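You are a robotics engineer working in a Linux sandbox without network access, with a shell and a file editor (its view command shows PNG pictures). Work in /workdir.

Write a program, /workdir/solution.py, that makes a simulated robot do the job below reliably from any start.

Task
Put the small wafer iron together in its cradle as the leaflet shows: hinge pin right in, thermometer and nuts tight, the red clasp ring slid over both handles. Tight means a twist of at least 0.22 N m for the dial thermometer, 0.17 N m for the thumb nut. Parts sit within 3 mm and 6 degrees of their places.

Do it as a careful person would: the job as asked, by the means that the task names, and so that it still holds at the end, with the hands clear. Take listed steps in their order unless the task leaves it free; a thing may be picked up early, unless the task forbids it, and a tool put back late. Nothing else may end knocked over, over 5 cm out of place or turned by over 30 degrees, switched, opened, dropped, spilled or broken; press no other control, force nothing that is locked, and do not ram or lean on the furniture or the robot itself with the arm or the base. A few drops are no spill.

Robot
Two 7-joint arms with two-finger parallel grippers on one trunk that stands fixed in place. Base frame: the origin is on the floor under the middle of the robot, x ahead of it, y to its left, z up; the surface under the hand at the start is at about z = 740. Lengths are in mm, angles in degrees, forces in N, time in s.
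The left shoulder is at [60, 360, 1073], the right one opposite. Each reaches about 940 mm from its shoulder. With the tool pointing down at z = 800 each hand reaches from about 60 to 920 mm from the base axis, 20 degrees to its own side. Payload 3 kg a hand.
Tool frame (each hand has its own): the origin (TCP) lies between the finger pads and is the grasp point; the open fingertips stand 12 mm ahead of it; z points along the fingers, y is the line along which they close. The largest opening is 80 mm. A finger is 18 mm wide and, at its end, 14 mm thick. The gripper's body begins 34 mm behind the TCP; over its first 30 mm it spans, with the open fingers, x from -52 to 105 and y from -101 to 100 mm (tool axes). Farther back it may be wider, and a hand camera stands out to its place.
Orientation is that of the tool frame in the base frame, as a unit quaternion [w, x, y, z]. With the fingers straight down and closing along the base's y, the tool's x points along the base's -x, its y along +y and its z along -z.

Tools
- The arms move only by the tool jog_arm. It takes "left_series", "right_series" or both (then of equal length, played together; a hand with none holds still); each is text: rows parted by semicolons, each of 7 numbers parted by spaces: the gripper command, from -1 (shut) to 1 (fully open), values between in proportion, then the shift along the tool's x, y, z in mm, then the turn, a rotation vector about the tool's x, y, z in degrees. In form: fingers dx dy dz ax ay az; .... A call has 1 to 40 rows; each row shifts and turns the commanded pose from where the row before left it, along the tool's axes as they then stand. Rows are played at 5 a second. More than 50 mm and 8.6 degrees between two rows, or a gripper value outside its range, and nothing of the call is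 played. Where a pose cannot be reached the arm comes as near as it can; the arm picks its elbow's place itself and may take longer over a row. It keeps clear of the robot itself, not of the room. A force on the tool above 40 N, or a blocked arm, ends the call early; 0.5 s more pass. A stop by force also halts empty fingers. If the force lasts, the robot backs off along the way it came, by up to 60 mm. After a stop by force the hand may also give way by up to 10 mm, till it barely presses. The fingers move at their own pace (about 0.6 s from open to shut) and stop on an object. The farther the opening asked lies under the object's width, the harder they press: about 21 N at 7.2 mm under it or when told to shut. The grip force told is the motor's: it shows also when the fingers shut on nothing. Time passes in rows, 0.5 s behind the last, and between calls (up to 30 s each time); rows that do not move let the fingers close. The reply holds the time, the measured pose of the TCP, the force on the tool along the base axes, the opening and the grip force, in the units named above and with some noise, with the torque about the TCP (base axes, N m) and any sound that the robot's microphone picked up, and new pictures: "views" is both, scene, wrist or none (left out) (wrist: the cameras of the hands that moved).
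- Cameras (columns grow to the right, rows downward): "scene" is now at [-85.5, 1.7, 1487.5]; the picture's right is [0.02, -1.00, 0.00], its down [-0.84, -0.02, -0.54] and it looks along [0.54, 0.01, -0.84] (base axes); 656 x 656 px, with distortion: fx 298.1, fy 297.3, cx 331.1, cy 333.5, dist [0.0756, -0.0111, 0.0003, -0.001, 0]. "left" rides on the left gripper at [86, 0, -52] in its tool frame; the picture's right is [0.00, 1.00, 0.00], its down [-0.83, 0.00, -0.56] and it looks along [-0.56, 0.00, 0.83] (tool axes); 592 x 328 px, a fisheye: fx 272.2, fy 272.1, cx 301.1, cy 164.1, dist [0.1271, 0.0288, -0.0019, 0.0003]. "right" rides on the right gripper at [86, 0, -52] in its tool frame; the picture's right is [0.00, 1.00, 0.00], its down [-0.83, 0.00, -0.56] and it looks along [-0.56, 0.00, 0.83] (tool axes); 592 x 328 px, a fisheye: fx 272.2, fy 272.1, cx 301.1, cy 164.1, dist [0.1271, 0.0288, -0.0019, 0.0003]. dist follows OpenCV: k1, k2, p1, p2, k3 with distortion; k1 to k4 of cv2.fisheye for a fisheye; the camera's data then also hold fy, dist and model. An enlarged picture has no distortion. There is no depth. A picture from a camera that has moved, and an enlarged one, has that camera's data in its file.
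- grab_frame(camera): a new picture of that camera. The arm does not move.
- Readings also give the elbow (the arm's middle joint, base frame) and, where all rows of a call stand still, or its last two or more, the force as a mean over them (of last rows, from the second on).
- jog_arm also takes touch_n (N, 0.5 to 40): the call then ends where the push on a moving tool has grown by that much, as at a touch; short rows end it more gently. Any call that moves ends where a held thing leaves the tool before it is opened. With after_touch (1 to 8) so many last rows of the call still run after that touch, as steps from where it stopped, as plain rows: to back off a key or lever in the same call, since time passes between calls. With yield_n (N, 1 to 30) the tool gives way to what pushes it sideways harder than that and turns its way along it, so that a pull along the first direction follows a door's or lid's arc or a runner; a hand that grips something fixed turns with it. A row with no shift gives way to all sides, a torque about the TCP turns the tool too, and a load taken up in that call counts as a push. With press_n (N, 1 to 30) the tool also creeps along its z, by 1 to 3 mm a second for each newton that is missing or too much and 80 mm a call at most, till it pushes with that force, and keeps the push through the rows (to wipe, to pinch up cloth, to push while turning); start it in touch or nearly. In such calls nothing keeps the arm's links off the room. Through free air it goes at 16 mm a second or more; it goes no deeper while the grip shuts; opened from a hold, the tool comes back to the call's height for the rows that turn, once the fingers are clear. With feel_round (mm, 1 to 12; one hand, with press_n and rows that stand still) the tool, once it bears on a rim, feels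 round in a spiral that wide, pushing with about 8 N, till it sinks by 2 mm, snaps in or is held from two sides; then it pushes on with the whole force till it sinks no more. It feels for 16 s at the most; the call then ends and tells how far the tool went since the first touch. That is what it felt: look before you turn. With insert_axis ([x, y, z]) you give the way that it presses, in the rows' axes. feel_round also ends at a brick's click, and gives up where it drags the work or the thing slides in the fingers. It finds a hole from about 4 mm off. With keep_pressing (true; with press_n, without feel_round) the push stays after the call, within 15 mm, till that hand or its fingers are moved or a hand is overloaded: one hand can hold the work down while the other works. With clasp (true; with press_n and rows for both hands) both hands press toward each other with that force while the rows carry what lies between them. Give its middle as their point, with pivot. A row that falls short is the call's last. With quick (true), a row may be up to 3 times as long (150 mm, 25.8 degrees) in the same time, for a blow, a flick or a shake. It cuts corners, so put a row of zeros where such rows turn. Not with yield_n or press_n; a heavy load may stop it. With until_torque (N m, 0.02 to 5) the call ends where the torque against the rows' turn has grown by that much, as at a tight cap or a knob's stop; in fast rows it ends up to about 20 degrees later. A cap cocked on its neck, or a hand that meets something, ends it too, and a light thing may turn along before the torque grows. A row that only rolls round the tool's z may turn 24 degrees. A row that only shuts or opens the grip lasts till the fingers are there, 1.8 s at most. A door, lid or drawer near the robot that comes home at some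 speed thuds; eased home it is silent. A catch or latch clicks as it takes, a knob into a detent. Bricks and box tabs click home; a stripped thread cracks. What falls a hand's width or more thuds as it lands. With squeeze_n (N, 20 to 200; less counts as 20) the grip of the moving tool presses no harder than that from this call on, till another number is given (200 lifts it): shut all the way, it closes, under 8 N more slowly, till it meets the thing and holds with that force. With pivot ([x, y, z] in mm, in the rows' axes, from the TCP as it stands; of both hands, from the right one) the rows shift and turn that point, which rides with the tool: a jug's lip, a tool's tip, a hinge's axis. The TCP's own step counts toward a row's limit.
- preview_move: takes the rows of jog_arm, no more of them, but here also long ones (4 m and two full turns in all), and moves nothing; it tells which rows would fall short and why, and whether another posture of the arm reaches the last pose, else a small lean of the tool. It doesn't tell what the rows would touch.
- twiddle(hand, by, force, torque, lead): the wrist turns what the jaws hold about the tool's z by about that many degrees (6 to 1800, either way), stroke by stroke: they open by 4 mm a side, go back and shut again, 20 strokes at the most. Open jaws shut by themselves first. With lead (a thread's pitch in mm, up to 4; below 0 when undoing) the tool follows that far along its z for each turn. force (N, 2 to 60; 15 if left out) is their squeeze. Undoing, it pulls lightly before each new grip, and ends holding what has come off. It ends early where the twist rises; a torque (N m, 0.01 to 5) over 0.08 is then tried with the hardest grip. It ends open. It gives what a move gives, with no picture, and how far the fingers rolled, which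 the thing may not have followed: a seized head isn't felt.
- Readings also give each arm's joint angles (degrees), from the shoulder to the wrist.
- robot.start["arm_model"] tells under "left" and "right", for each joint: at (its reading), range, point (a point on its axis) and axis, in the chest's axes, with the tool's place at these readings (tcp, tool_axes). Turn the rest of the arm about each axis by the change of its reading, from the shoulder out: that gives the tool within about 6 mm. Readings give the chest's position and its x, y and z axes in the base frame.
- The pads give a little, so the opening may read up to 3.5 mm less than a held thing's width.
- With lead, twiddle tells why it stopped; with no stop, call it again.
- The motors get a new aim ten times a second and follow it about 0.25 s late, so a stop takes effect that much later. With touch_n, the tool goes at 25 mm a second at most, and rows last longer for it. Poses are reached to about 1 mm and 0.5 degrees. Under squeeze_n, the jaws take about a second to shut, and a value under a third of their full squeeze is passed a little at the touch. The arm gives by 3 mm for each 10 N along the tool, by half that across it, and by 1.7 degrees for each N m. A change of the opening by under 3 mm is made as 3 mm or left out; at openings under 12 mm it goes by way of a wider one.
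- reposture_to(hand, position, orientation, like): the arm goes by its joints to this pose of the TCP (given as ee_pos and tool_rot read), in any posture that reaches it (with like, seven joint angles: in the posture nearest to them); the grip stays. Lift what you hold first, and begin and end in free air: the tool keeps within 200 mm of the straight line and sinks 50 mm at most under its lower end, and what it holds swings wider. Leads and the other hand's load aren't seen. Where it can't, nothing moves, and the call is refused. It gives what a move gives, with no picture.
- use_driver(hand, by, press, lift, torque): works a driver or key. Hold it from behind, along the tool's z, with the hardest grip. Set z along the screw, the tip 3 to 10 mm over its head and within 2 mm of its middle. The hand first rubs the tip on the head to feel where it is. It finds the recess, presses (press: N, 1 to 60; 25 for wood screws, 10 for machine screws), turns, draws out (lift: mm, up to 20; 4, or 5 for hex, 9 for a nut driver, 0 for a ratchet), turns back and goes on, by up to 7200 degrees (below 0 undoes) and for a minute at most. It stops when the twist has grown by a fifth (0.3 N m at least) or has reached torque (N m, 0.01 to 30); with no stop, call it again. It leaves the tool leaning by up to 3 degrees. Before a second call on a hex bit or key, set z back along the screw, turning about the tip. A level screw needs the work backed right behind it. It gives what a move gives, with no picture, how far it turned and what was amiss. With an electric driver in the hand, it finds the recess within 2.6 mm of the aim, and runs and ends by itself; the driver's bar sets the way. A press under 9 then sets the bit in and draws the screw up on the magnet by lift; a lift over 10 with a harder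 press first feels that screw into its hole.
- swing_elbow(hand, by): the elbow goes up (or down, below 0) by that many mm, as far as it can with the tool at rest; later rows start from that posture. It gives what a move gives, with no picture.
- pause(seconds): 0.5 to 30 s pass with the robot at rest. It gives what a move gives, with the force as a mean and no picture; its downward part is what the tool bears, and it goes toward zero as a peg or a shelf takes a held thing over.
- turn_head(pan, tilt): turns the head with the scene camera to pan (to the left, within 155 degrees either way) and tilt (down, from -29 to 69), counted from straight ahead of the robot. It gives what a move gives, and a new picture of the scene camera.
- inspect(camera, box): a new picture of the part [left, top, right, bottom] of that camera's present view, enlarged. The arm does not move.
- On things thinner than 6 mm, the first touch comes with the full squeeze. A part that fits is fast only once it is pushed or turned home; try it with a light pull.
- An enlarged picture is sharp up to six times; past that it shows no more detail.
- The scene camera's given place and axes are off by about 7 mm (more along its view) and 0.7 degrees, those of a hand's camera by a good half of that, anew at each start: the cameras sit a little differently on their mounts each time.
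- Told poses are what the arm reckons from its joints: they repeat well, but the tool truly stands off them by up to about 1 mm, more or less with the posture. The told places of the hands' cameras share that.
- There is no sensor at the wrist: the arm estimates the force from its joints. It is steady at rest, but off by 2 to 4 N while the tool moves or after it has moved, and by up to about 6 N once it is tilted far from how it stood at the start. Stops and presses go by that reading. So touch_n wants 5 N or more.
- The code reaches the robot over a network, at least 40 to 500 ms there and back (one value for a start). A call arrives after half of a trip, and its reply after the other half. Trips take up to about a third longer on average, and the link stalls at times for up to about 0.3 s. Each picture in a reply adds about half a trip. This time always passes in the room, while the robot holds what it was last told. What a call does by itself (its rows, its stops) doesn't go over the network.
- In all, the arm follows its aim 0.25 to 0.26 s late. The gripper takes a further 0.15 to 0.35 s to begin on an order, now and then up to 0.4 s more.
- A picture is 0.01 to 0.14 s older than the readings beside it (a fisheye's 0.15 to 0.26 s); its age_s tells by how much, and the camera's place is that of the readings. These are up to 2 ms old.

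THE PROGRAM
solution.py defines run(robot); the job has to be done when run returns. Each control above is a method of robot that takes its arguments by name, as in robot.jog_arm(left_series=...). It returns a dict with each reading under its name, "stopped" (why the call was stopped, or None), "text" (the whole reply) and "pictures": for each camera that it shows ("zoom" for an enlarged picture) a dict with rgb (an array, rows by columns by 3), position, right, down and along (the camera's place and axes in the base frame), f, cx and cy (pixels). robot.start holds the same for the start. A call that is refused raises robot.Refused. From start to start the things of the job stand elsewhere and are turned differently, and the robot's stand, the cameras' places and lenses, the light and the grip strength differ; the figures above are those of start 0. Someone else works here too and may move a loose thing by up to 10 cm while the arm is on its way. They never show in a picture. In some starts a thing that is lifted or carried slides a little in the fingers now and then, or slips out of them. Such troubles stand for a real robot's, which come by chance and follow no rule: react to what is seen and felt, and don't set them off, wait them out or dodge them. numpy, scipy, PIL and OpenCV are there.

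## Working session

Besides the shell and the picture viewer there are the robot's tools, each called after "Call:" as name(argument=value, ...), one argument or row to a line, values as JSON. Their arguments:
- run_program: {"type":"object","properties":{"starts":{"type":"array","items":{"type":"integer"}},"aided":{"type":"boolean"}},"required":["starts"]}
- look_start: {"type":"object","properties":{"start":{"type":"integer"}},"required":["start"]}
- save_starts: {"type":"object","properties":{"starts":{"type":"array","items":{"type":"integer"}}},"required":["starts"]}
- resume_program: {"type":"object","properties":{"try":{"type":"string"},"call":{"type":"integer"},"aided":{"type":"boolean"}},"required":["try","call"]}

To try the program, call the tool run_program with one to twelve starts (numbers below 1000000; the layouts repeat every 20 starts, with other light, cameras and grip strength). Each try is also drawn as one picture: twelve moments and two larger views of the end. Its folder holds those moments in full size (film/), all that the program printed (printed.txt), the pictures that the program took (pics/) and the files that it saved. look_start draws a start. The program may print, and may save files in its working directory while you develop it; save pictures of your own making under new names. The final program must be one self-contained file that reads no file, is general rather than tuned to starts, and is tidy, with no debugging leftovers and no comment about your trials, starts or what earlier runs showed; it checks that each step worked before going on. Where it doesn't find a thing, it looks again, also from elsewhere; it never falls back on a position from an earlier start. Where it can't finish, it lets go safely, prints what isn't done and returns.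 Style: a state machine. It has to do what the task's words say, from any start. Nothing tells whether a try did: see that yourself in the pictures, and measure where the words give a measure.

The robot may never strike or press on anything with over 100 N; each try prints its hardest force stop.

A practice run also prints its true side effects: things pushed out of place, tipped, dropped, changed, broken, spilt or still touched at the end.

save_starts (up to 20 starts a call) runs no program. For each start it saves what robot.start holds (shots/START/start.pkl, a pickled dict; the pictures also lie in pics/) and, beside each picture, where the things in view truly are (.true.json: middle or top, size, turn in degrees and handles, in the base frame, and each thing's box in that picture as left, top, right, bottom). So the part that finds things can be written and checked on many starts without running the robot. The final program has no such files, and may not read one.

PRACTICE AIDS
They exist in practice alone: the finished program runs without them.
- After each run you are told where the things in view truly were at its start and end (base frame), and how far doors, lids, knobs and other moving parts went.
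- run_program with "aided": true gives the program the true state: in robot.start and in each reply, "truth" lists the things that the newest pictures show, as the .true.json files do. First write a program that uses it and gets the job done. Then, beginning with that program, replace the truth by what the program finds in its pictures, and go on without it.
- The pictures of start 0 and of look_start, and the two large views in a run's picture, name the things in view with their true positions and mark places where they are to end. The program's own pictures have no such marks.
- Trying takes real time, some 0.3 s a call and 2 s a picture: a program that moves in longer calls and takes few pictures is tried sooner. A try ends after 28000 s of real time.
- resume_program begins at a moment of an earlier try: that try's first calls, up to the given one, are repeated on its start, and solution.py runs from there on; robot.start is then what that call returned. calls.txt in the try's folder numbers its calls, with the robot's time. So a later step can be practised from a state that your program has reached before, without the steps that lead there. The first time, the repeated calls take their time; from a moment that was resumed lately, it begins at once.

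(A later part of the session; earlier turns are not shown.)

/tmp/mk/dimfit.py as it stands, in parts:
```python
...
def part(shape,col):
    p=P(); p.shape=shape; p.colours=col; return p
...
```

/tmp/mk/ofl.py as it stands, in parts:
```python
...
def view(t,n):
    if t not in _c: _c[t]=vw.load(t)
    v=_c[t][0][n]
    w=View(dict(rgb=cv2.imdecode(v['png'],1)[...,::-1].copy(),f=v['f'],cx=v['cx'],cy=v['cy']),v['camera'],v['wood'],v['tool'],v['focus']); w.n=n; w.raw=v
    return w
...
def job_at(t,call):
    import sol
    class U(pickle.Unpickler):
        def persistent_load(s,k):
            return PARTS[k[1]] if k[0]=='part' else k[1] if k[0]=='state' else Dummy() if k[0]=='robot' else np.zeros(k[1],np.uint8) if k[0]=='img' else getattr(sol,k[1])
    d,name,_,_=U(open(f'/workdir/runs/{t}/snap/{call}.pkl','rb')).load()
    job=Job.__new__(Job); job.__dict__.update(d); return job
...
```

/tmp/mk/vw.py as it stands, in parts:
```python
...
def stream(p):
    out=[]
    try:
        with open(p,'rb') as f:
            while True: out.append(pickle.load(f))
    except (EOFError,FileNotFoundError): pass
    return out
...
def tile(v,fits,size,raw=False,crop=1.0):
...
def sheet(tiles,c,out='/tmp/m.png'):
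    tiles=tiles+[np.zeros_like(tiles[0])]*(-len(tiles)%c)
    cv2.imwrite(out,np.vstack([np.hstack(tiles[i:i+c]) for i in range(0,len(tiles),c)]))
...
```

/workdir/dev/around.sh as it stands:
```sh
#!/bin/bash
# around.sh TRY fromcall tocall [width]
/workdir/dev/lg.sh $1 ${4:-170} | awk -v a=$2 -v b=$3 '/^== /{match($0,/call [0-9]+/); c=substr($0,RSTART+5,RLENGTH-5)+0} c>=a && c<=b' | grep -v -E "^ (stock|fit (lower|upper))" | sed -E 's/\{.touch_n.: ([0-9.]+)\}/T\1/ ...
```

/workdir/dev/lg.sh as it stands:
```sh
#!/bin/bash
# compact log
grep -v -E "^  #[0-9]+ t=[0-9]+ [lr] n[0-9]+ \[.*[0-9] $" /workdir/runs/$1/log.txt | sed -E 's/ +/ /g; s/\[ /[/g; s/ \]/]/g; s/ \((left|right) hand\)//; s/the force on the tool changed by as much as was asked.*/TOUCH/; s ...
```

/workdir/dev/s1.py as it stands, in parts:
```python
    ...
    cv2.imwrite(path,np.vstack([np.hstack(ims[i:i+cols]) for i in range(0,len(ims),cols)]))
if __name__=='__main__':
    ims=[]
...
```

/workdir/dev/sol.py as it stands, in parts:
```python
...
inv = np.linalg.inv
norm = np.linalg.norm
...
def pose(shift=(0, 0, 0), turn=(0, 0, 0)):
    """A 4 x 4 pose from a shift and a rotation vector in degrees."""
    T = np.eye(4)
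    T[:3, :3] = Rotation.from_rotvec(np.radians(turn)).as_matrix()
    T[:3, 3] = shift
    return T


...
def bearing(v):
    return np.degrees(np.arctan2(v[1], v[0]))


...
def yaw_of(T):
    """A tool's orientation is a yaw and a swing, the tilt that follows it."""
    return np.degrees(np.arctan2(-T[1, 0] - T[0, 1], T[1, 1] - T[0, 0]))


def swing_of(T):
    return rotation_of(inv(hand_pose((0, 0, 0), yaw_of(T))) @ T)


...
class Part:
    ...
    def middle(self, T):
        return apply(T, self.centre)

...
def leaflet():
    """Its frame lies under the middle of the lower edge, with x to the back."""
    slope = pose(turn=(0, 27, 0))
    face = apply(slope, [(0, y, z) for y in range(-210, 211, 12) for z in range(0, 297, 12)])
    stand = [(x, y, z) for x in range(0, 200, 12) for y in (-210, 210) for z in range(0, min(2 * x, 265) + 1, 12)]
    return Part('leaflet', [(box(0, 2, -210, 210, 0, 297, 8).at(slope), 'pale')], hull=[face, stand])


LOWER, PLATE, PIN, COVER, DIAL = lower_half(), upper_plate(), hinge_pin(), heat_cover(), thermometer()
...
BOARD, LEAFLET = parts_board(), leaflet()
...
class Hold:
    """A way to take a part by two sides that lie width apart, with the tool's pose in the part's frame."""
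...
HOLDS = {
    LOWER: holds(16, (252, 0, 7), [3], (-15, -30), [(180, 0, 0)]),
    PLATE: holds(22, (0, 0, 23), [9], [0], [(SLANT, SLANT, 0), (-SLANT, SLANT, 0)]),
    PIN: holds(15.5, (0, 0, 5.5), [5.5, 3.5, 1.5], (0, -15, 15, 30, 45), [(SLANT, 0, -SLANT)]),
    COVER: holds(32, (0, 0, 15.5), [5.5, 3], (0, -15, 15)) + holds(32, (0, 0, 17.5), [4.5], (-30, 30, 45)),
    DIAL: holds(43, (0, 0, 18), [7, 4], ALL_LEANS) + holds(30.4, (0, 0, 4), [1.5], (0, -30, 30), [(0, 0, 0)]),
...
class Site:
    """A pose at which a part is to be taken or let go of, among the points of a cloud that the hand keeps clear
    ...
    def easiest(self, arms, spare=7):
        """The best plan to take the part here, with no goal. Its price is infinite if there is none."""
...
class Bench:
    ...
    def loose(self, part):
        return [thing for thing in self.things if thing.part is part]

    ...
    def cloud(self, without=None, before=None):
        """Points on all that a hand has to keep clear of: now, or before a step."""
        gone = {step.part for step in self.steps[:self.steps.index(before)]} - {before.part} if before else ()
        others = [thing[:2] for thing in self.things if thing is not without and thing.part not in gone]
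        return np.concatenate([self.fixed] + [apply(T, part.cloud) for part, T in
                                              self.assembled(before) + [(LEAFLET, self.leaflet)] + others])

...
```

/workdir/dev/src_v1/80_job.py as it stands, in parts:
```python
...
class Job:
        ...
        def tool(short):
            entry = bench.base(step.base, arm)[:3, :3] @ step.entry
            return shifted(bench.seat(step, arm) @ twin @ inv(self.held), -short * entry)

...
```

Call:
run_program(
  starts=[142,135,221,223,226,229],
  aided=true,
)

```text
start 142: the program ran to its end; ended at 1200 s after 558 calls; force stops 0; side effects: si nut0 is still touched; picture: runs/052_start142/film.png
truly, at the start (base frame, mm): upper baking plate middle [402.0, 94.0, 766.0], turned -93.0 degrees; hinge pin middle [412.0, -226.0, 756.0], turned -88.0 degrees; heat cover middle [599.0, 321.0, 751.0], turned 147.0 degrees; handle grip middle [574.0, -353.0, 747.0], turned -82.0 degrees; clasp ring middle [431.0, -516.0, 754.0], turned 176.0 degrees; heat spacer middle [437.0, -149.0, 745.0], turned -87.0 degrees; heat spacer middle [339.0, -385.0, 749.0], turned -157.0 degrees; dial thermometer middle [689.0, -359.0, 752.0], turned 32.0 degrees; thumb nut middle [455.0, -267.0, 754.0], turned -12.0 degrees; thumb nut middle [518.0, -489.0, 746.0], turned 9.0 degrees; iron parts board middle [417.0, -291.0, 746.0], turned -88.0 degrees; small iron lower half middle [592.0, -55.0, 779.0], turned -90.0 degrees; take-home box lid flap middle [502.0, -672.0, 741.0], turned to 0.0 degrees (shut 90.0, open 0.0)
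truly, at the end (base frame, mm): upper baking plate middle [592.0, -57.0, 801.0], turned -91.0 degrees; hinge pin middle [588.0, 119.0, 784.0], turned -91.0 degrees; heat cover middle [593.0, 24.0, 800.0], turned 117.0 degrees; handle grip middle [591.0, -151.0, 805.0], turned -89.0 degrees; clasp ring middle [431.0, -516.0, 754.0], turned 176.0 degrees; heat spacer middle [591.0, -120.0, 793.0], turned -72.0 degrees; heat spacer middle [592.0, -180.0, 793.0], turned -150.0 degrees; dial thermometer middle [593.0, 25.0, 822.0], turned 29.0 degrees; thumb nut middle [591.0, -180.0, 824.0], turned 113.0 degrees; thumb nut middle [591.0, -120.0, 818.0], turned 36.0 degrees; small iron lower half middle [592.0, -55.0, 779.0], turned -91.0 degrees; iron parts board middle [417.0, -291.0, 746.0], turned -88.0 degrees; take-home box left lid wing middle [399.0, -767.0, 741.0], turned to 0.0 degrees (shut 90.0, open 0.0); leaflet middle [851.0, 46.0, 873.0], turned -82.0 degrees; take-home box left back ear middle [389.0, -874.0, 741.0], turned to 0.0 degrees (shut 90.0, open 0.0); take-home box lid flap middle [502.0, -672.0, 741.0], turned to 0.0 degrees (shut 90.0, open 0.0)
truly, parts that move: take-home box lid flap turns from 90 (shut) to 0 (open) degrees: 0 at the start, 0 to 0 on the way, 0 at the end; take-home box left lid wing turns from 90 (shut) to 0 (open) degrees: 0 at the start, 0 to 0 on the way, 0 at the end; take-home box left back ear turns from 90 (shut) to 0 (open) degrees: 0 at the start, 0 to 0 on the way, 0 at the end; take-home box lid turns from 90 (shut) to 0 (open) degrees: 0 at the start, 0 to 0 on the way, 0 at the end; take-home box back wall turns from 90 (shut) to 0 (open) degrees: -0 at the start, -0 to -0 on the way, -0 at the end; take-home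 box right lid wing turns from 90 (shut) to 0 (open) degrees: 0 at the start, 0 to 0 on the way, 0 at the end
first 6
[59] grasp: the part has slipped out of its hold
[275] carry: the part has slipped out of its hold
[288] DROP handle grip [ 593. -169.  852.] [71, 72, 73] ([440.0, -179.0, 754.0], 172)
[345] carry: the part has slipped out of its hold
[358] DROP thumb nut [ 596. -132.  851.] [86, 87, 88] ([596.0, -134.0, 818.0], 0)
[455] carry: the part has slipped out of its hold
[468] DROP thumb nut [ 591. -185.  853.] [107, 108, 109] ([595.0, -248.0, 746.0], 180)

start 135: the program ran to its end; ended at 1212 s after 488 calls; force stops 0; side effects: si nut1 is still touched; picture: runs/052_start135/film.png
truly, at the start (base frame, mm): upper baking plate middle [417.0, 190.0, 766.0], turned -105.0 degrees; hinge pin middle [462.0, -186.0, 756.0], turned -88.0 degrees; heat cover middle [699.0, 252.0, 751.0], turned -68.0 degrees; handle grip middle [609.0, -381.0, 747.0], turned -97.0 degrees; clasp ring middle [414.0, -432.0, 754.0], turned 19.0 degrees; heat spacer middle [797.0, -386.0, 745.0], turned 0.0 degrees; heat spacer middle [536.0, -274.0, 753.0], turned 158.0 degrees; dial thermometer middle [712.0, -331.0, 752.0], turned 79.0 degrees; thumb nut middle [497.0, -255.0, 754.0], turned -88.0 degrees; thumb nut middle [525.0, -362.0, 750.0], turned 157.0 degrees; iron parts board middle [467.0, -251.0, 746.0], turned -88.0 degrees; small iron lower half middle [642.0, -55.0, 779.0], turned -90.0 degrees; leaflet middle [875.0, -75.0, 873.0], turned -93.0 degrees
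truly, at the end (base frame, mm): upper baking plate middle [637.0, -57.0, 801.0], turned -93.0 degrees; hinge pin middle [639.0, 119.0, 784.0], turned -92.0 degrees; heat cover middle [642.0, 25.0, 800.0], turned -82.0 degrees; handle grip middle [633.0, -150.0, 805.0], turned -93.0 degrees; clasp ring middle [414.0, -432.0, 754.0], turned 19.0 degrees; heat spacer middle [632.0, -179.0, 793.0], turned 12.0 degrees; heat spacer middle [635.0, -119.0, 793.0], turned -140.0 degrees; dial thermometer middle [641.0, 25.0, 822.0], turned 88.0 degrees; thumb nut middle [635.0, -120.0, 818.0], turned -77.0 degrees; thumb nut middle [632.0, -180.0, 824.0], turned 132.0 degrees; small iron lower half middle [642.0, -56.0, 779.0], turned -91.0 degrees; iron parts board middle [467.0, -251.0, 746.0], turned -88.0 degrees; leaflet middle [875.0, -75.0, 873.0], turned -93.0 degrees; gas knob middle [421.0, 585.0, 768.0], turned -90.0 degrees; knob rest middle [427.0, 585.0, 746.0], turned -90.0 degrees; burner cup middle [517.0, 555.0, 766.0], turned -90.0 degrees
truly, parts that move: take-home box left lid wing turns from 90 (shut) to 0 (open) degrees: 0 at the start, 0 to 0 on the way, 0 at the end; take-home box left back ear turns from 90 (shut) to 0 (open) degrees: 0 at the start, 0 to 0 on the way, 0 at the end; take-home box lid flap turns from 90 (shut) to 0 (open) degrees: 0 at the start, 0 to 0 on the way, 0 at the end; take-home box lid turns from 90 (shut) to 0 (open) degrees: 0 at the start, 0 to 0 on the way, 0 at the end
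first 7
[289] carry: the part has slipped out of its hold
[302] DROP thumb nut [ 629. -126.  851.] [73, 74, 75] ([556.0, -215.0, 746.0], 180)
[459] carry: the part has slipped out of its hold
[472] DROP thumb nut [ 632. -181.  853.] [106, 107, 108] ([633.0, -180.0, 824.0], 0)

start 221: the program ran to its end; ended at 1388 s after 658 calls; force stops 0; side effects: si nut0 is still touched; picture: runs/052_start221/film.png
truly, at the start (base frame, mm): upper baking plate middle [407.0, 176.0, 766.0], turned 98.0 degrees; hinge pin middle [410.0, -259.0, 756.0], turned -85.0 degrees; heat cover middle [610.0, 190.0, 751.0], turned -96.0 degrees; handle grip middle [602.0, -399.0, 747.0], turned 96.0 degrees; clasp ring middle [449.0, -501.0, 754.0], turned 122.0 degrees; heat spacer middle [677.0, -170.0, 745.0], turned -20.0 degrees; heat spacer middle [426.0, -107.0, 745.0], turned 28.0 degrees; dial thermometer middle [754.0, -281.0, 752.0], turned -158.0 degrees; thumb nut middle [450.0, -326.0, 754.0], turned -85.0 degrees; thumb nut middle [487.0, -408.0, 754.0], turned -44.0 degrees; small iron lower half middle [592.0, -105.0, 779.0], turned -90.0 degrees; iron parts board middle [420.0, -324.0, 746.0], turned -85.0 degrees
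truly, at the end (base frame, mm): upper baking plate middle [592.0, -108.0, 801.0], turned -91.0 degrees; hinge pin middle [589.0, 69.0, 784.0], turned -91.0 degrees; heat cover middle [593.0, -25.0, 800.0], turned -81.0 degrees; handle grip middle [591.0, -200.0, 805.0], turned 89.0 degrees; clasp ring middle [449.0, -501.0, 754.0], turned 122.0 degrees; heat spacer middle [591.0, -230.0, 793.0], turned -32.0 degrees; heat spacer middle [591.0, -170.0, 793.0], turned 86.0 degrees; dial thermometer middle [593.0, -26.0, 823.0], turned 28.0 degrees; thumb nut middle [591.0, -230.0, 824.0], turned -72.0 degrees; thumb nut middle [592.0, -170.0, 818.0], turned -58.0 degrees; small iron lower half middle [592.0, -106.0, 779.0], turned -91.0 degrees; iron parts board middle [420.0, -324.0, 746.0], turned -85.0 degrees; leaflet middle [835.0, -11.0, 873.0], turned -94.0 degrees; gas knob middle [371.0, 535.0, 768.0], turned -90.0 degrees; knob rest middle [377.0, 535.0, 746.0], turned -90.0 degrees; burner cup middle [467.0, 505.0, 766.0], turned -90.0 degrees
truly, parts that move: take-home box left lid wing turns from 90 (shut) to 0 (open) degrees: 0 at the start, 0 to 0 on the way, 0 at the end; take-home box lid flap turns from 90 (shut) to 0 (open) degrees: 0 at the start, 0 to 0 on the way, 0 at the end; take-home box lid turns from 90 (shut) to 0 (open) degrees: 0 at the start, 0 to 0 on the way, 0 at the end; take-home box left back ear turns from 90 (shut) to 0 (open) degrees: 0 at the start, 0 to 0 on the way, 0 at the end
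first 2
[123] carry: the part has slipped out of its hold
[136] DROP heat cover [602.  31. 880.] [35, 36, 37] ([604.0, 49.0, 808.0], 11)
[185] carry: the part has slipped out of its hold
[198] DROP thermometer [633. -76. 849.] [49, 50, 51] ([657.0, -247.0, 752.0], 180)
[314] carry: the part has slipped out of its hold
[327] DROP spacer [ 594. -170.  839.] [76, 77, 78] ([594.0, -170.0, 793.0], 0)
[399] carry: the part has slipped out of its hold
[412] DROP spacer [ 580. -210.  851.] [94, 95, 96] ([513.0, -210.0, 749.0], 90)
[462] carry: the part has slipped out of its hold
[475] DROP handle grip [ 599. -240.  853.] [109, 110, 111] ([711.0, -280.0, 747.0], 0)
[524] carry: the part has slipped out of its hold
[537] DROP thumb nut [ 597. -170.  852.] [124, 125, 126] ([596.0, -169.0, 824.0], 0)
[629] carry: the part has slipped out of its hold
[642] DROP thumb nut [ 589. -230.  853.] [145, 146, 147] ([590.0, -230.0, 824.0], 0)

start 223: the program ran to its end; ended at 292 s after 199 calls; force stops 0; side effects: none; picture: runs/052_start223/film.png
truly, at the start (base frame, mm): upper baking plate middle [415.0, 167.0, 766.0], turned -88.0 degrees; hinge pin middle [424.0, -180.0, 756.0], turned -90.0 degrees; heat cover middle [616.0, 278.0, 751.0], turned -52.0 degrees; handle grip middle [631.0, -347.0, 747.0], turned 11.0 degrees; clasp ring middle [329.0, -262.0, 754.0], turned -164.0 degrees; heat spacer middle [373.0, -141.0, 753.0], turned -100.0 degrees; heat spacer middle [405.0, -435.0, 745.0], turned 57.0 degrees; dial thermometer middle [555.0, -271.0, 752.0], turned 15.0 degrees; thumb nut middle [441.0, -288.0, 754.0], turned 32.0 degrees; thumb nut middle [426.0, -357.0, 751.0], turned -176.0 degrees; iron parts board middle [427.0, -245.0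, 746.0], turned -90.0 degrees; small iron lower half middle [592.0, -5.0, 779.0], turned -90.0 degrees; take-home box lid flap middle [502.0, -622.0, 741.0], turned to 0.0 degrees (shut 90.0, open 0.0)
truly, at the end (base frame, mm): upper baking plate middle [594.0, -7.0, 801.0], turned -90.0 degrees; hinge pin middle [579.0, 52.0, 795.0], turned -108.0 degrees; heat cover middle [616.0, 278.0, 751.0], turned -52.0 degrees; handle grip middle [631.0, -347.0, 747.0], turned 11.0 degrees; clasp ring middle [329.0, -262.0, 754.0], turned -164.0 degrees; heat spacer middle [373.0, -141.0, 753.0], turned -100.0 degrees; heat spacer middle [405.0, -435.0, 745.0], turned 57.0 degrees; dial thermometer middle [555.0, -271.0, 752.0], turned 15.0 degrees; thumb nut middle [441.0, -288.0, 754.0], turned 32.0 degrees; thumb nut middle [426.0, -357.0, 751.0], turned -176.0 degrees; iron parts board middle [427.0, -245.0, 746.0], turned -90.0 degrees; take-home box lid flap middle [502.0, -622.0, 741.0], turned to 0.0 degrees (shut 90.0, open 0.0); gas knob middle [371.0, 635.0, 768.0], turned -90.0 degrees; knob rest middle [377.0, 635.0, 746.0], turned -90.0 degrees; burner cup middle [467.0, 605.0, 766.0], turned -90.0 degrees; burner cap middle [412.0, 535.0, 748.0], turned -90.0 degrees
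truly, parts that move: take-home box lid flap turns from 90 (shut) to 0 (open) degrees: 0 at the start, 0 to 0 on the way, 0 at the end; take-home box left lid wing turns from 90 (shut) to 0 (open) degrees: 0 at the start, 0 to 0 on the way, 0 at the end; take-home box left back ear turns from 90 (shut) to 0 (open) degrees: 0 at the start, 0 to 0 on the way, 0 at the end; take-home box lid turns from 90 (shut) to 0 (open) degrees: 0 at the start, 0 to 0 on the way, 0 at the end; take-home box back wall turns from 90 (shut) to 0 (open) degrees: -0 at the start, -0 to -0 on the way, -0 at the end
first 1
[91] carry: the part has slipped out of its hold
[104] DROP hinge pin [557.  66. 851.] [28, 29, 30] ([579.0, 52.0, 795.0], 84)
[113] measure: the hinge pin is not where it was
[124] search: the hinge pin is lost
[157] measure: the hinge pin is not where it was
[171] measure: the hinge pin is not where it was
[185] measure: the hinge pin is not where it was
[199] measure: the hinge pin is not where it was
dev stop 199

start 226: the program ran to its end; ended at 1566 s after 705 calls; force stops 0; side effects: si nut1 is still touched; picture: runs/052_start226/film.png
truly, at the start (base frame, mm): upper baking plate middle [550.0, 193.0, 766.0], turned -91.0 degrees; hinge pin middle [550.0, -90.0, 756.0], turned -87.0 degrees; heat cover middle [777.0, 365.0, 751.0], turned 87.0 degrees; handle grip middle [908.0, -318.0, 747.0], turned 31.0 degrees; clasp ring middle [698.0, -252.0, 754.0], turned -142.0 degrees; heat spacer middle [665.0, -186.0, 745.0], turned 122.0 degrees; heat spacer middle [586.0, -322.0, 745.0], turned -111.0 degrees; dial thermometer middle [801.0, -189.0, 752.0], turned -107.0 degrees; thumb nut middle [611.0, -153.0, 754.0],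 turned 41.0 degrees; thumb nut middle [606.0, -261.0, 752.0], turned 76.0 degrees; iron parts board middle [556.0, -154.0, 746.0], turned -87.0 degrees; small iron lower half middle [742.0, 45.0, 779.0], turned -90.0 degrees
truly, at the end (base frame, mm): upper baking plate middle [739.0, 43.0, 801.0], turned -91.0 degrees; hinge pin middle [739.0, 219.0, 784.0], turned 177.0 degrees; heat cover middle [742.0, 125.0, 800.0], turned 31.0 degrees; handle grip middle [737.0, -50.0, 805.0], turned 87.0 degrees; clasp ring middle [698.0, -252.0, 754.0], turned -142.0 degrees; heat spacer middle [736.0, -80.0, 793.0], turned 152.0 degrees; heat spacer middle [738.0, -19.0, 793.0], turned 123.0 degrees; dial thermometer middle [741.0, 125.0, 823.0], turned 138.0 degrees; thumb nut middle [738.0, -20.0, 818.0], turned 114.0 degrees; thumb nut middle [736.0, -80.0, 824.0], turned 154.0 degrees; small iron lower half middle [742.0, 45.0, 779.0], turned -91.0 degrees; iron parts board middle [556.0, -154.0, 746.0], turned -87.0 degrees; leaflet middle [975.0, -9.0, 873.0], turned -93.0 degrees; gas knob middle [521.0, 685.0, 768.0], turned -90.0 degrees; knob rest middle [527.0, 685.0, 746.0], turned -90.0 degrees; burner cap middle [562.0, 585.0, 748.0], turned -90.0 degrees
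truly, parts that move: take-home box left back ear turns from 90 (shut) to 0 (open) degrees: 0 at the start, 0 to 0 on the way, 0 at the end; take-home box left lid wing turns from 90 (shut) to 0 (open) degrees: 0 at the start, 0 to 0 on the way, 0 at the end; take-home box left side turns from 90 (shut) to 0 (open) degrees: 0 at the start, 0 to 0 on the way, 0 at the end; take-home box lid flap turns from 90 (shut) to 0 (open) degrees: 0 at the start, 0 to 0 on the way, 0 at the end; take-home box lid turns from 90 (shut) to 0 (open) degrees: 0 at the start, 0 to 0 on the way, 0 at the end; take-home box right lid wing turns from 90 (shut) to 0 (open) degrees: 0 at the start, 0 to 0 on the way, 0 at the end
first 2
[86] grasp: the hinge pin has been moved
[140] carry: the part has slipped out of its hold
[153] DROP heat cover [777. 191. 851.] [40, 41, 42] ([830.0, 218.0, 779.0], 25)
[227] carry: the part has slipped out of its hold
[240] DROP thermometer [726. 113. 846.] [58, 59, 60] ([615.0, 64.0, 759.0], 62)
[313] carry: the part has slipped out of its hold
[326] DROP spacer [738. -18. 850.] [76, 77, 78] ([731.0, 13.0, 797.0], 90)
[403] carry: the part has slipped out of its hold
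[416] DROP spacer [737. -77. 851.] [94, 95, 96] ([737.0, -77.0, 826.0], 39)
[435] push: the spacer stuck 28 mm short
[490] carry: the part has slipped out of its hold
[503] DROP handle grip [738. -28. 889.] [112, 113, 114] ([738.0, -29.0, 833.0], 0)
[549] carry: the part has slipped out of its hold
[562] DROP thumb nut [725. -26. 851.] [126, 127, 128] ([690.0, -1.0, 752.0], 90)
[669] carry: the part has slipped out of its hold
[682] DROP thumb nut [728. -93. 852.] [151, 152, 153] ([728.0, -94.0, 818.0], 0)

start 229: the program ran to its end; ended at 1221 s after 606 calls; force stops 0; side effects: none; picture: runs/052_start229/film.png
truly, at the start (base frame, mm): upper baking plate middle [460.0, 324.0, 766.0], turned -95.0 degrees; hinge pin middle [446.0, -76.0, 756.0], turned -87.0 degrees; heat cover middle [664.0, 363.0, 751.0], turned 90.0 degrees; handle grip middle [760.0, -276.0, 747.0], turned 114.0 degrees; clasp ring middle [545.0, -365.0, 754.0], turned -32.0 degrees; heat spacer middle [670.0, -107.0, 745.0], turned 171.0 degrees; heat spacer middle [421.0, 61.0, 745.0], turned -75.0 degrees; dial thermometer middle [735.0, -159.0, 752.0], turned 90.0 degrees; thumb nut middle [471.0, -160.0, 754.0], turned 105.0 degrees; thumb nut middle [514.0, -201.0, 754.0], turned -75.0 degrees; iron parts board middle [452.0, -140.0, 746.0], turned -87.0 degrees; small iron lower half middle [642.0, 95.0, 779.0], turned -90.0 degrees; burner cap middle [462.0, 635.0, 748.0], turned -90.0 degrees; pan support middle [592.0, 677.0, 775.0], turned -90.0 degrees; pan support middle [632.0, 677.0, 775.0], turned -90.0 degrees; leaflet middle [892.0, 149.0, 873.0], turned -102.0 degrees
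truly, at the end (base frame, mm): upper baking plate middle [642.0, 93.0, 801.0], turned -91.0 degrees; hinge pin middle [639.0, 269.0, 784.0], turned -91.0 degrees; heat cover middle [644.0, 175.0, 799.0], turned 74.0 degrees; handle grip middle [640.0, 0.0, 805.0], turned 89.0 degrees; clasp ring middle [545.0, -365.0, 754.0], turned -32.0 degrees; heat spacer middle [640.0, 30.0, 793.0], turned 138.0 degrees; heat spacer middle [639.0, -30.0, 793.0], turned -62.0 degrees; dial thermometer middle [644.0, 175.0, 822.0], turned 22.0 degrees; thumb nut middle [641.0, 30.0, 818.0], turned 92.0 degrees; thumb nut middle [730.0, 31.0, 752.0], turned 118.0 degrees; small iron lower half middle [642.0, 95.0, 779.0], turned -91.0 degrees; leaflet middle [892.0, 149.0, 873.0], turned -102.0 degrees; take-home box left back ear middle [439.0, -724.0, 741.0], turned to 0.0 degrees (shut 90.0, open 0.0); iron parts board middle [452.0, -140.0, 746.0], turned -87.0 degrees; take-home box left lid wing middle [448.0, -618.0, 741.0], turned to 0.0 degrees (shut 90.0, open 0.0); take-home box left side middle [439.0, -832.0, 741.0], turned to 0.0 degrees (shut 90.0, open 0.0)
truly, parts that move: take-home box left back ear turns from 90 (shut) to 0 (open) degrees: 0 at the start, 0 to 0 on the way, 0 at the end; take-home box left lid wing turns from 90 (shut) to 0 (open) degrees: 0 at the start, 0 to 0 on the way, 0 at the end; take-home box left side turns from 90 (shut) to 0 (open) degrees: 0 at the start, 0 to 0 on the way, 0 at the end; take-home box back wall turns from 90 (shut) to 0 (open) degrees: -0 at the start, -0 to -0 on the way, -0 at the end; take-home box lid turns from 90 (shut) to 0 (open) degrees: 0 at the start, 0 to 0 on the way, 0 at the end; take-home box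 lid flap turns from 90 (shut) to 0 (open) degrees: 0 at the start, 0 to 0 on the way, 0 at the end
first 3
[145] carry: the part has slipped out of its hold
[158] DROP thermometer [644. 174. 867.] [42, 43, 44] ([644.0, 174.0, 826.0], 0)
[212] carry: the part has slipped out of its hold
[225] DROP spacer [638.  30. 851.] [57, 58, 59] ([639.0, 31.0, 793.0], 0)
[297] carry: the part has slipped out of its hold
[310] DROP spacer [637. -30. 840.] [75, 76, 77] ([638.0, -29.0, 793.0], 0)
[351] carry: the part has slipped out of its hold
[364] DROP handle grip [638.  26. 852.] [87, 88, 89] ([638.0, 27.0, 833.0], 0)
[414] carry: the part has slipped out of its hold
[427] DROP thumb nut [642.  41. 840.] [101, 102, 103] ([730.0, 31.0, 752.0], 90)
[441] measure: no hand can take the thumb nut
[455] measure: no hand can take the thumb nut
[518] measure: no hand can take the thumb nut
[532] measure: no hand can take the thumb nut
[546] measure: no hand can take the thumb nut
[564] measure: no hand can take the thumb nut
[578] measure: no hand can take the thumb nut
[592] measure: no hand can take the thumb nut
[606] measure: no hand can take the thumb nut
dev stop 606
```

```bash
cd /workdir && dev/around.sh 052_start229 427 456 200 | grep -v "^ #" | head -50; dev/around.sh 052_start223 91 114 200 | grep -v "^ #" | head -30; dev/around.sh 052_start142 205 262 220 | grep -E "^==|best|plan|T8|n1 " | head -40
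```

```text
== choose thumb nut @430
 plan thumb nut 0.6s None
== measure thumb nut @432
 plan thumb nut 0.6s None
 plan thumb nut 0.6s None
 plan thumb nut 0.6s None
 best thumb nut [106, 107] [729.7 29.2 751.3] z [0.88 0.47 0.01] 0.94 of [0.93 0.93 0.93] 
!! trouble no hand can take the thumb nut
== recover thumb nut @441
== search thumb nut @443
== choose thumb nut @446
 plan thumb nut 0.6s None
== measure thumb nut @446
 plan thumb nut 0.6s None
 plan thumb nut 0.6s None
 plan thumb nut 0.5s None
 best thumb nut [110, 111] [729.4 29.4 752.1] z [0.88 0.47 0.01] 0.93 of [0.93 0.93 0.93] 
!! trouble no hand can take the thumb nut
== recover thumb nut @455
== recover hinge pin @91
== search hinge pin @95
LANDED hinge pin [28, 29, 30] {'name': 'hinge pin', 'centre': [579.0, 52.0, 795.0], 'size': [15.0, 15.0, 70.0], 'yaw': -108.0, 'tilt': 84, 'foot_top_z': [782.0, 807.0]}
TRUE POSE 0.31263360789806 [609.1 33.9 793.7] r[-108.4 27.7 111.2]
== choose hinge pin @104
 plan hinge pin 0.6s left 5.6 open 29.5 take [604. 36. 803.] yaw 150 sw [1. -2.] put [557. 173. 792.] yaw 0 sw [30. 0.]
== measure hinge pin @104
 best hinge pin [32, 33] [577.7 51.9 794.6] z [-0.86 0.5 0.11] 0.32 of [0.32 0.31 0.31] 
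!! trouble the hinge pin is not where it was
== recover hinge pin @113
== grasp spacer @206
 #211 t=462 l n13 T8 [438. -149. 754.9] err [0.6 -0.34 0.56] [0.1 -0.1 0.] F [-0.7 -2.7 0.6] J [40 44 13 105 -18 33 -40] w 30.6 0.2 
== carry spacer @213
== push spacer @221
== check spacer @224
 best spacer [59] [599.3 -118.5 793.9] z [-0. 0.01 1.] 0.76 of [0.75 0.75 0.34] [1.4 0.7]
== choose spacer @225
== measure spacer @227
 plan spacer 0.4s right 10.5 open 30.8 take [339. -385. 764.] yaw -0 sw [0. 4.] put [610. -179. 803.] yaw 1 sw [0. 45.]
 plan spacer 0.0s right 7.3 open 30.8 take [339. -385. 764.] yaw -0 sw [0. 4.] put [389. 8. 761.] yaw 167 sw [-6. 21.]
 plan spacer 0.7s right 1.9 open 30.8 take [394. 6. 754.] yaw 90 sw [0. 0.] put [600. -179. 802.] yaw 61 sw [-0. 0.]
 plan spacer 0.0s right 7.4 open 30.8 take [339. -385. 764.] yaw -0 sw [0. 4.] put [398. 8. 761.] yaw 13 sw [6. 21.]
 plan spacer 0.7s right 1.9 open 30.8 take [394. 6. 754.] yaw 90 sw [0. 0.] put [600. -179. 802.] yaw 61 sw [-0. 0.]
 plan spacer 0.0s right 7.6 open 30.8 take [339. -385. 764.] yaw 180 sw [0. -4.] put [394. 1. 761.] yaw 90 sw [0. -20.]
 plan spacer 0.7s right 1.9 open 30.8 take [394. 6. 754.] yaw 90 sw [0. 0.] put [600. -179. 802.] yaw 61 sw [-0. 0.]
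 plan spacer 0.0s right 6.6 open 30.8 take [339. -385. 764.] yaw -0 sw [0. 4.] put [394. 11. 761.] yaw 90 sw [-0. 20.]
 plan spacer 0.7s right 1.9 open 30.8 take [394. 6. 754.] yaw 90 sw [0. 0.] put [600. -179. 802.] yaw 61 sw [-0. 0.]
 plan spacer 0.0s right 8.5 open 30.8 take [339. -385. 764.] yaw 180 sw [0. -4.] put [384. 6. 758.] yaw -180 sw [-0. 45.]
 plan spacer 0.8s right 10.9 open 30.8 take [384. 6. 758.] yaw -180 sw [-0. 45.] put [590. -179. 803.] yaw 1 sw [0. -45.]
 best spacer [61, 62] [338.4 -385.3 749.5] z [-0.66 0. 0.75] 0.87 of [0.87 0.87 0.86] 
== grasp spacer @236
 #241 t=516 r n13 T8 [339.2 -385.5 764.3] err [0.3 -0.08 0.76] [0.1 -0.1 0.1] F [-1.3 -0.3 2.8] J [-125 -20 139 164 74 15 -58] w 30.9 0.1 
== carry spacer @243
== push spacer @249
== check spacer @252
 best spacer [66] [599.6 -179.2 793.6] z [0. 0. 1.] 0.75 of [0.75 0.73 0.71] [1. 0.4]
== choose spacer @253
 plan handle grip 0.0s right 0.8 open 44 take [573. -353. 755.] yaw 98 sw [-0. 0.] put [599. -150. 812.] yaw 91 sw [0. 0.]
== measure handle grip @255
 plan handle grip 0.0s right 0.8 open 44 take [574. -353. 755.] yaw 98 sw [-0. 0.] put [599. -150. 812.] yaw 91 sw [0. 0.]
 best handle grip [68, 69] [574.1 -353.3 746.9] z [0. 0.01 1.] 0.92 of [0.91 0.91 0.91] 
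```

```bash
cd /workdir && cat > dev/n1.py <<'E'
from ofl import *
import glob,os
S=[]
for d in sorted(glob.glob('/workdir/runs/052_*')):
    t=os.path.basename(d)
    for e in vw.stream(d+'/landed.pkl'): e['t']=t; S.append(e)
if __name__=='__main__':
    tiles=[]
    for i,e in enumerate(S):
        print(i,e['t'][4:],e['part'],e['views'],e['call'],e['truth']['centre'],e['truth']['tilt'])
        v=view(e['t'],e['views'][0]); im=vw.tile(v.raw,[],256,True); cv2.putText(im,f"#{i} {e['part']}",(3,250),0,0.5,(0,0,255),2); tiles.append(im)
    vw.sheet(tiles,6)
E
cd dev && python3 n1.py
```

```text
0 start135 thumb nut [73, 74, 75] 293 [556.0, -215.0, 746.0] 180
1 start135 thumb nut [106, 107, 108] 463 [633.0, -180.0, 824.0] 0
2 start142 handle grip [71, 72, 73] 279 [440.0, -179.0, 754.0] 172
3 start142 thumb nut [86, 87, 88] 349 [596.0, -134.0, 818.0] 0
4 start142 thumb nut [107, 108, 109] 459 [595.0, -248.0, 746.0] 180
5 start221 heat cover [35, 36, 37] 127 [604.0, 49.0, 808.0] 11
6 start221 thermometer [49, 50, 51] 189 [657.0, -247.0, 752.0] 180
7 start221 spacer [76, 77, 78] 318 [594.0, -170.0, 793.0] 0
8 start221 spacer [94, 95, 96] 403 [513.0, -210.0, 749.0] 90
9 start221 handle grip [109, 110, 111] 466 [711.0, -280.0, 747.0] 0
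10 start221 thumb nut [124, 125, 126] 528 [596.0, -169.0, 824.0] 0
11 start221 thumb nut [145, 146, 147] 633 [590.0, -230.0, 824.0] 0
12 start223 hinge pin [28, 29, 30] 95 [579.0, 52.0, 795.0] 84
13 start226 heat cover [40, 41, 42] 144 [830.0, 218.0, 779.0] 25
14 start226 thermometer [58, 59, 60] 231 [615.0, 64.0, 759.0] 62
15 start226 spacer [76, 77, 78] 317 [731.0, 13.0, 797.0] 90
16 start226 spacer [94, 95, 96] 407 [737.0, -77.0, 826.0] 39
17 start226 handle grip [112, 113, 114] 494 [738.0, -29.0, 833.0] 0
18 start226 thumb nut [126, 127, 128] 553 [690.0, -1.0, 752.0] 90
19 start226 thumb nut [151, 152, 153] 673 [728.0, -94.0, 818.0] 0
20 start229 thermometer [42, 43, 44] 149 [644.0, 174.0, 826.0] 0
21 start229 spacer [57, 58, 59] 216 [639.0, 31.0, 793.0] 0
22 start229 spacer [75, 76, 77] 301 [638.0, -29.0, 793.0] 0
23 start229 handle grip [87, 88, 89] 355 [638.0, 27.0, 833.0] 0
24 start229 thumb nut [101, 102, 103] 418 [730.0, 31.0, 752.0] 90
```

View /tmp/m.png

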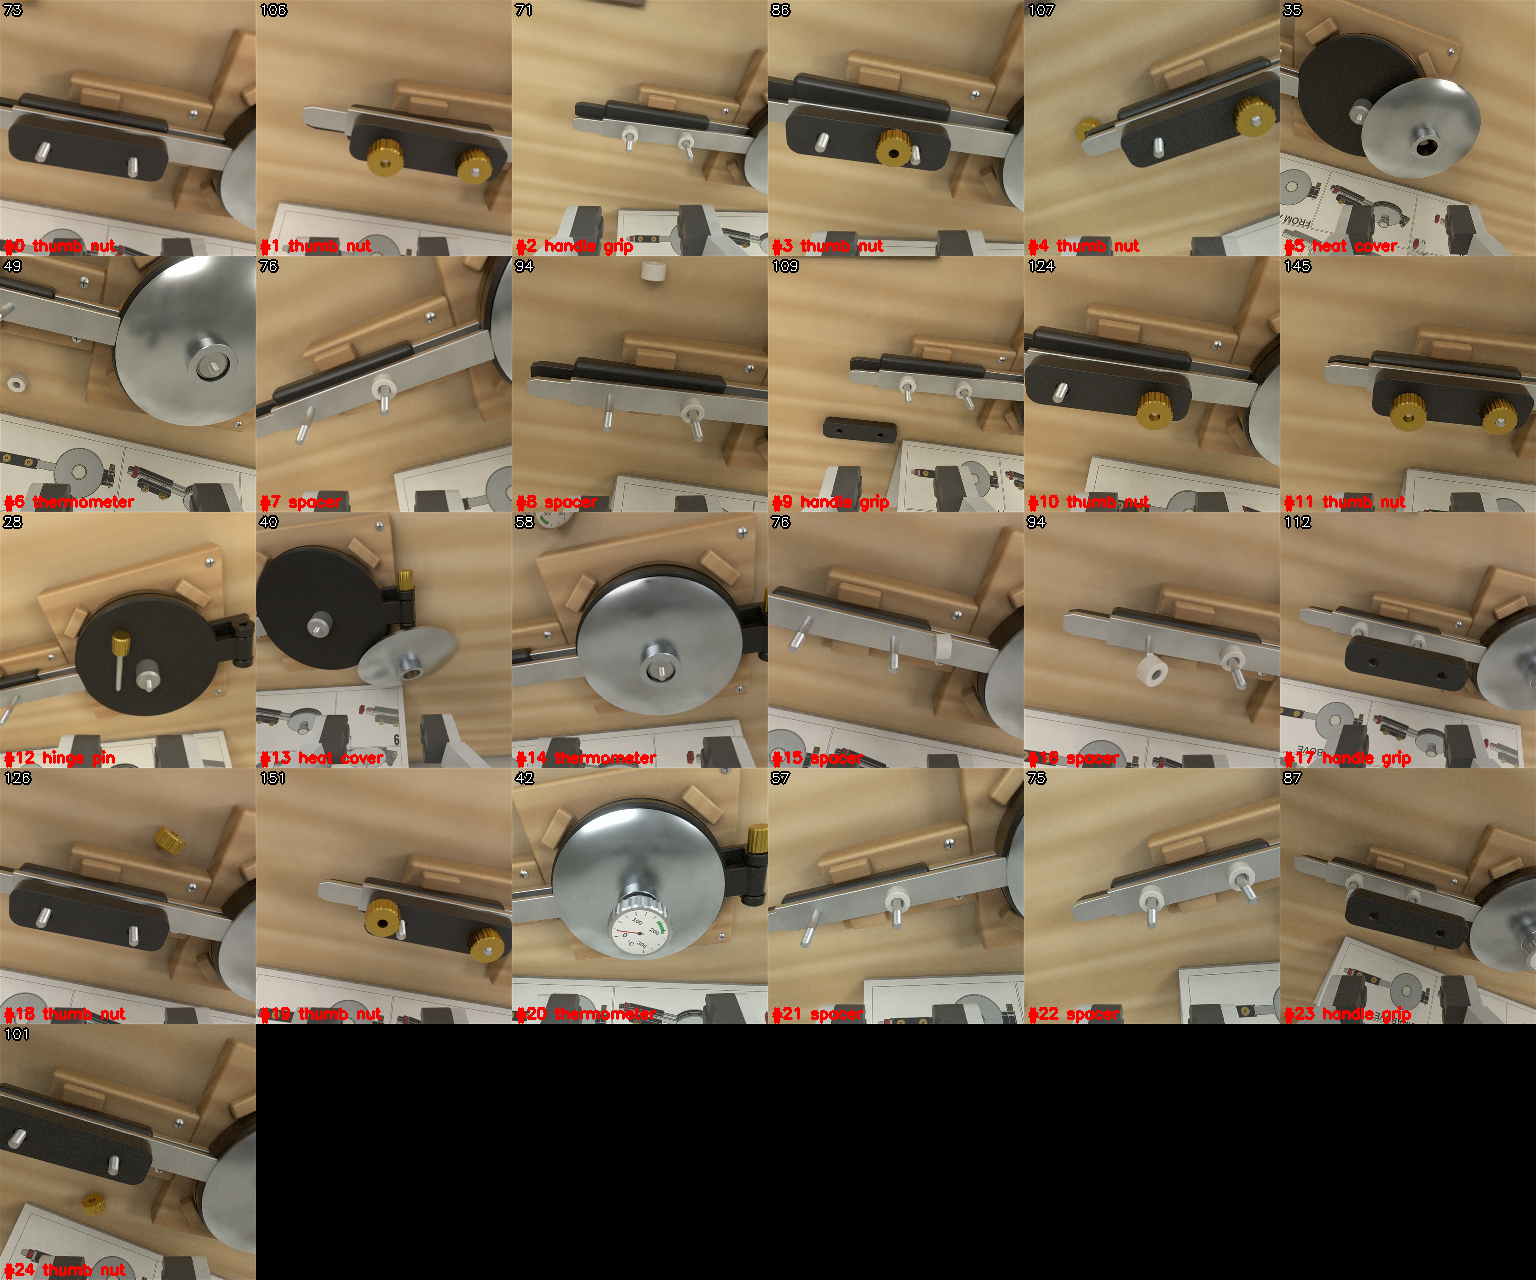

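```bash
cd /workdir/dev && cat > n2.py <<'E'
from ofl import *
import os,sol
def last_snap(t,lo,hi):
    return [c for c in sorted(int(f[:-4]) for f in os.listdir(f'/workdir/runs/{t}/snap')) if lo<=c<=hi]
for t,c in (('052_start229',441),('050_start216',528),('050_start214',184)):
    job=job_at(t,last_snap(t,c,c+5)[0]); th=job.thing; part=th.part; b=job.bench
    th=min(b.loose(part),key=lambda o:norm(o.pose[:3,3]-th.pose[:3,3]))
    print(t,part.name,part.middle(th.pose),th.pose[:3,2], 'leaflet',b.leaflet[:3,3],bearing(b.leaflet[:3,0]),'iron',b.bases[LOWER][:3,3])
    base=list(HOLDS[part]); cloud=b.cloud(th)
    for name,turn in [('none',(0,0,0))]+[(f'{ax}{a}',np.eye(3)[i]*a) for i,ax in ((2,'z'),(0,'x')) for a in (10,-10,20,-20,30,-30)]:
        HOLDS[part]=[]
        for h in base:
            pad=inv(h.tool)@pose(part.centre if part is not PIN else (0,0,7)); p=pad[:3,3]
            HOLDS[part].append(Hold(h.price,h.width,h.tool@pose(p,turn)@pose(-p)))
        t0=time.time(); pl=Site(part,th.pose,cloud).easiest(job.arms)
        print('   ',name,round(pl.price,1),pl.arm and (pl.arm.side,pl.hold.width,round(yaw_of(pl.take)),swing_of(pl.take).round(0)),round(time.time()-t0,1))
    HOLDS[part]=base
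    others=[o for o in b.things if o is not th and o.part is not BOARD]
    b.things=[o for o in b.things if o.part is BOARD]
    print('   without loose things',Site(part,th.pose,b.cloud()).easiest(job.arms).price)
E
python3 n2.py
```

```text
052_start229 thumb nut [729.72  29.21 751.35] [0.88 0.47 0.  ] leaflet [803.03 168.39 739.95] -11.717674518733189 iron [644.03 174.29 764.7 ]
    none inf None 0.8
    z10 inf None 0.8
    z-10 inf None 0.7
    z20 inf None 0.8
    z-20 inf None 0.6
    z30 inf None 0.8
    z-30 2.4 ('left', 12, -32, array([-0., -0.,  0.])) 0.6
    x10 inf None 0.8
    x-10 inf None 0.8
    x20 inf None 0.6
    x-20 inf None 0.6
    x30 inf None 0.7
    x-30 inf None 0.8
   without loose things inf
050_start216 thumb nut [ 675.34 -237.08  751.32] [-0.47 -0.88  0.  ] leaflet [ 825.86 -107.22  740.01] -2.893015191935749 iron [694.    24.4  764.79]
    none inf None 0.2
    z10 9.7 ('right', 22.5, 52, array([ -5., -30.,   0.])) 0.2
    z-10 inf None 0.2
    z20 9.3 ('right', 22.5, 42, array([-10., -28.,   0.])) 0.2
    z-20 inf None 0.2
    z30 7.7 ('right', 22.5, 32, array([ -7., -13.,   0.])) 0.2
    z-30 inf None 0.3
    x10 10.6 ('right', 22.5, 56, array([ -7., -29.,   0.])) 0.2
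    x-10 inf None 0.2
    x20 10.5 ('right', 22.5, 49, array([-13., -26.,   0.])) 0.2
    x-20 inf None 0.2
    x30 8.4 ('right', 22.5, 47, array([ -3., -26.,   0.])) 0.3
    x-30 inf None 0.3
   without loose things inf
050_start214 hinge pin [ 557.95 -174.76  745.97] [ 0.98  0.16 -0.11] leaflet [ 822.84 -120.69  740.11] 4.345323942971045 iron [641.65 -25.35 764.57]
    none inf None 0.1
    z10 inf None 0.1
    z-10 inf None 0.1
    z20 inf None 0.1
    z-20 4.5 ('right', 15.5, 29, array([-2.,  6., -0.])) 0.1
    z30 inf None 0.1
    z-30 2.8 ('right', 15.5, 39, array([-3.,  5., -0.])) 0.1
    x10 inf None 0.1
    x-10 5.4 ('right', 15.5, 10, array([-10.,  -9.,  -0.])) 0.1
    x20 6.3 ('right', 15.5, 2, array([-10.,  -7.,   0.])) 0.1
    x-20 inf None 0.1
    x30 inf None 0.1
    x-30 inf None 0.1
   without loose things 0.5691751457990697
```

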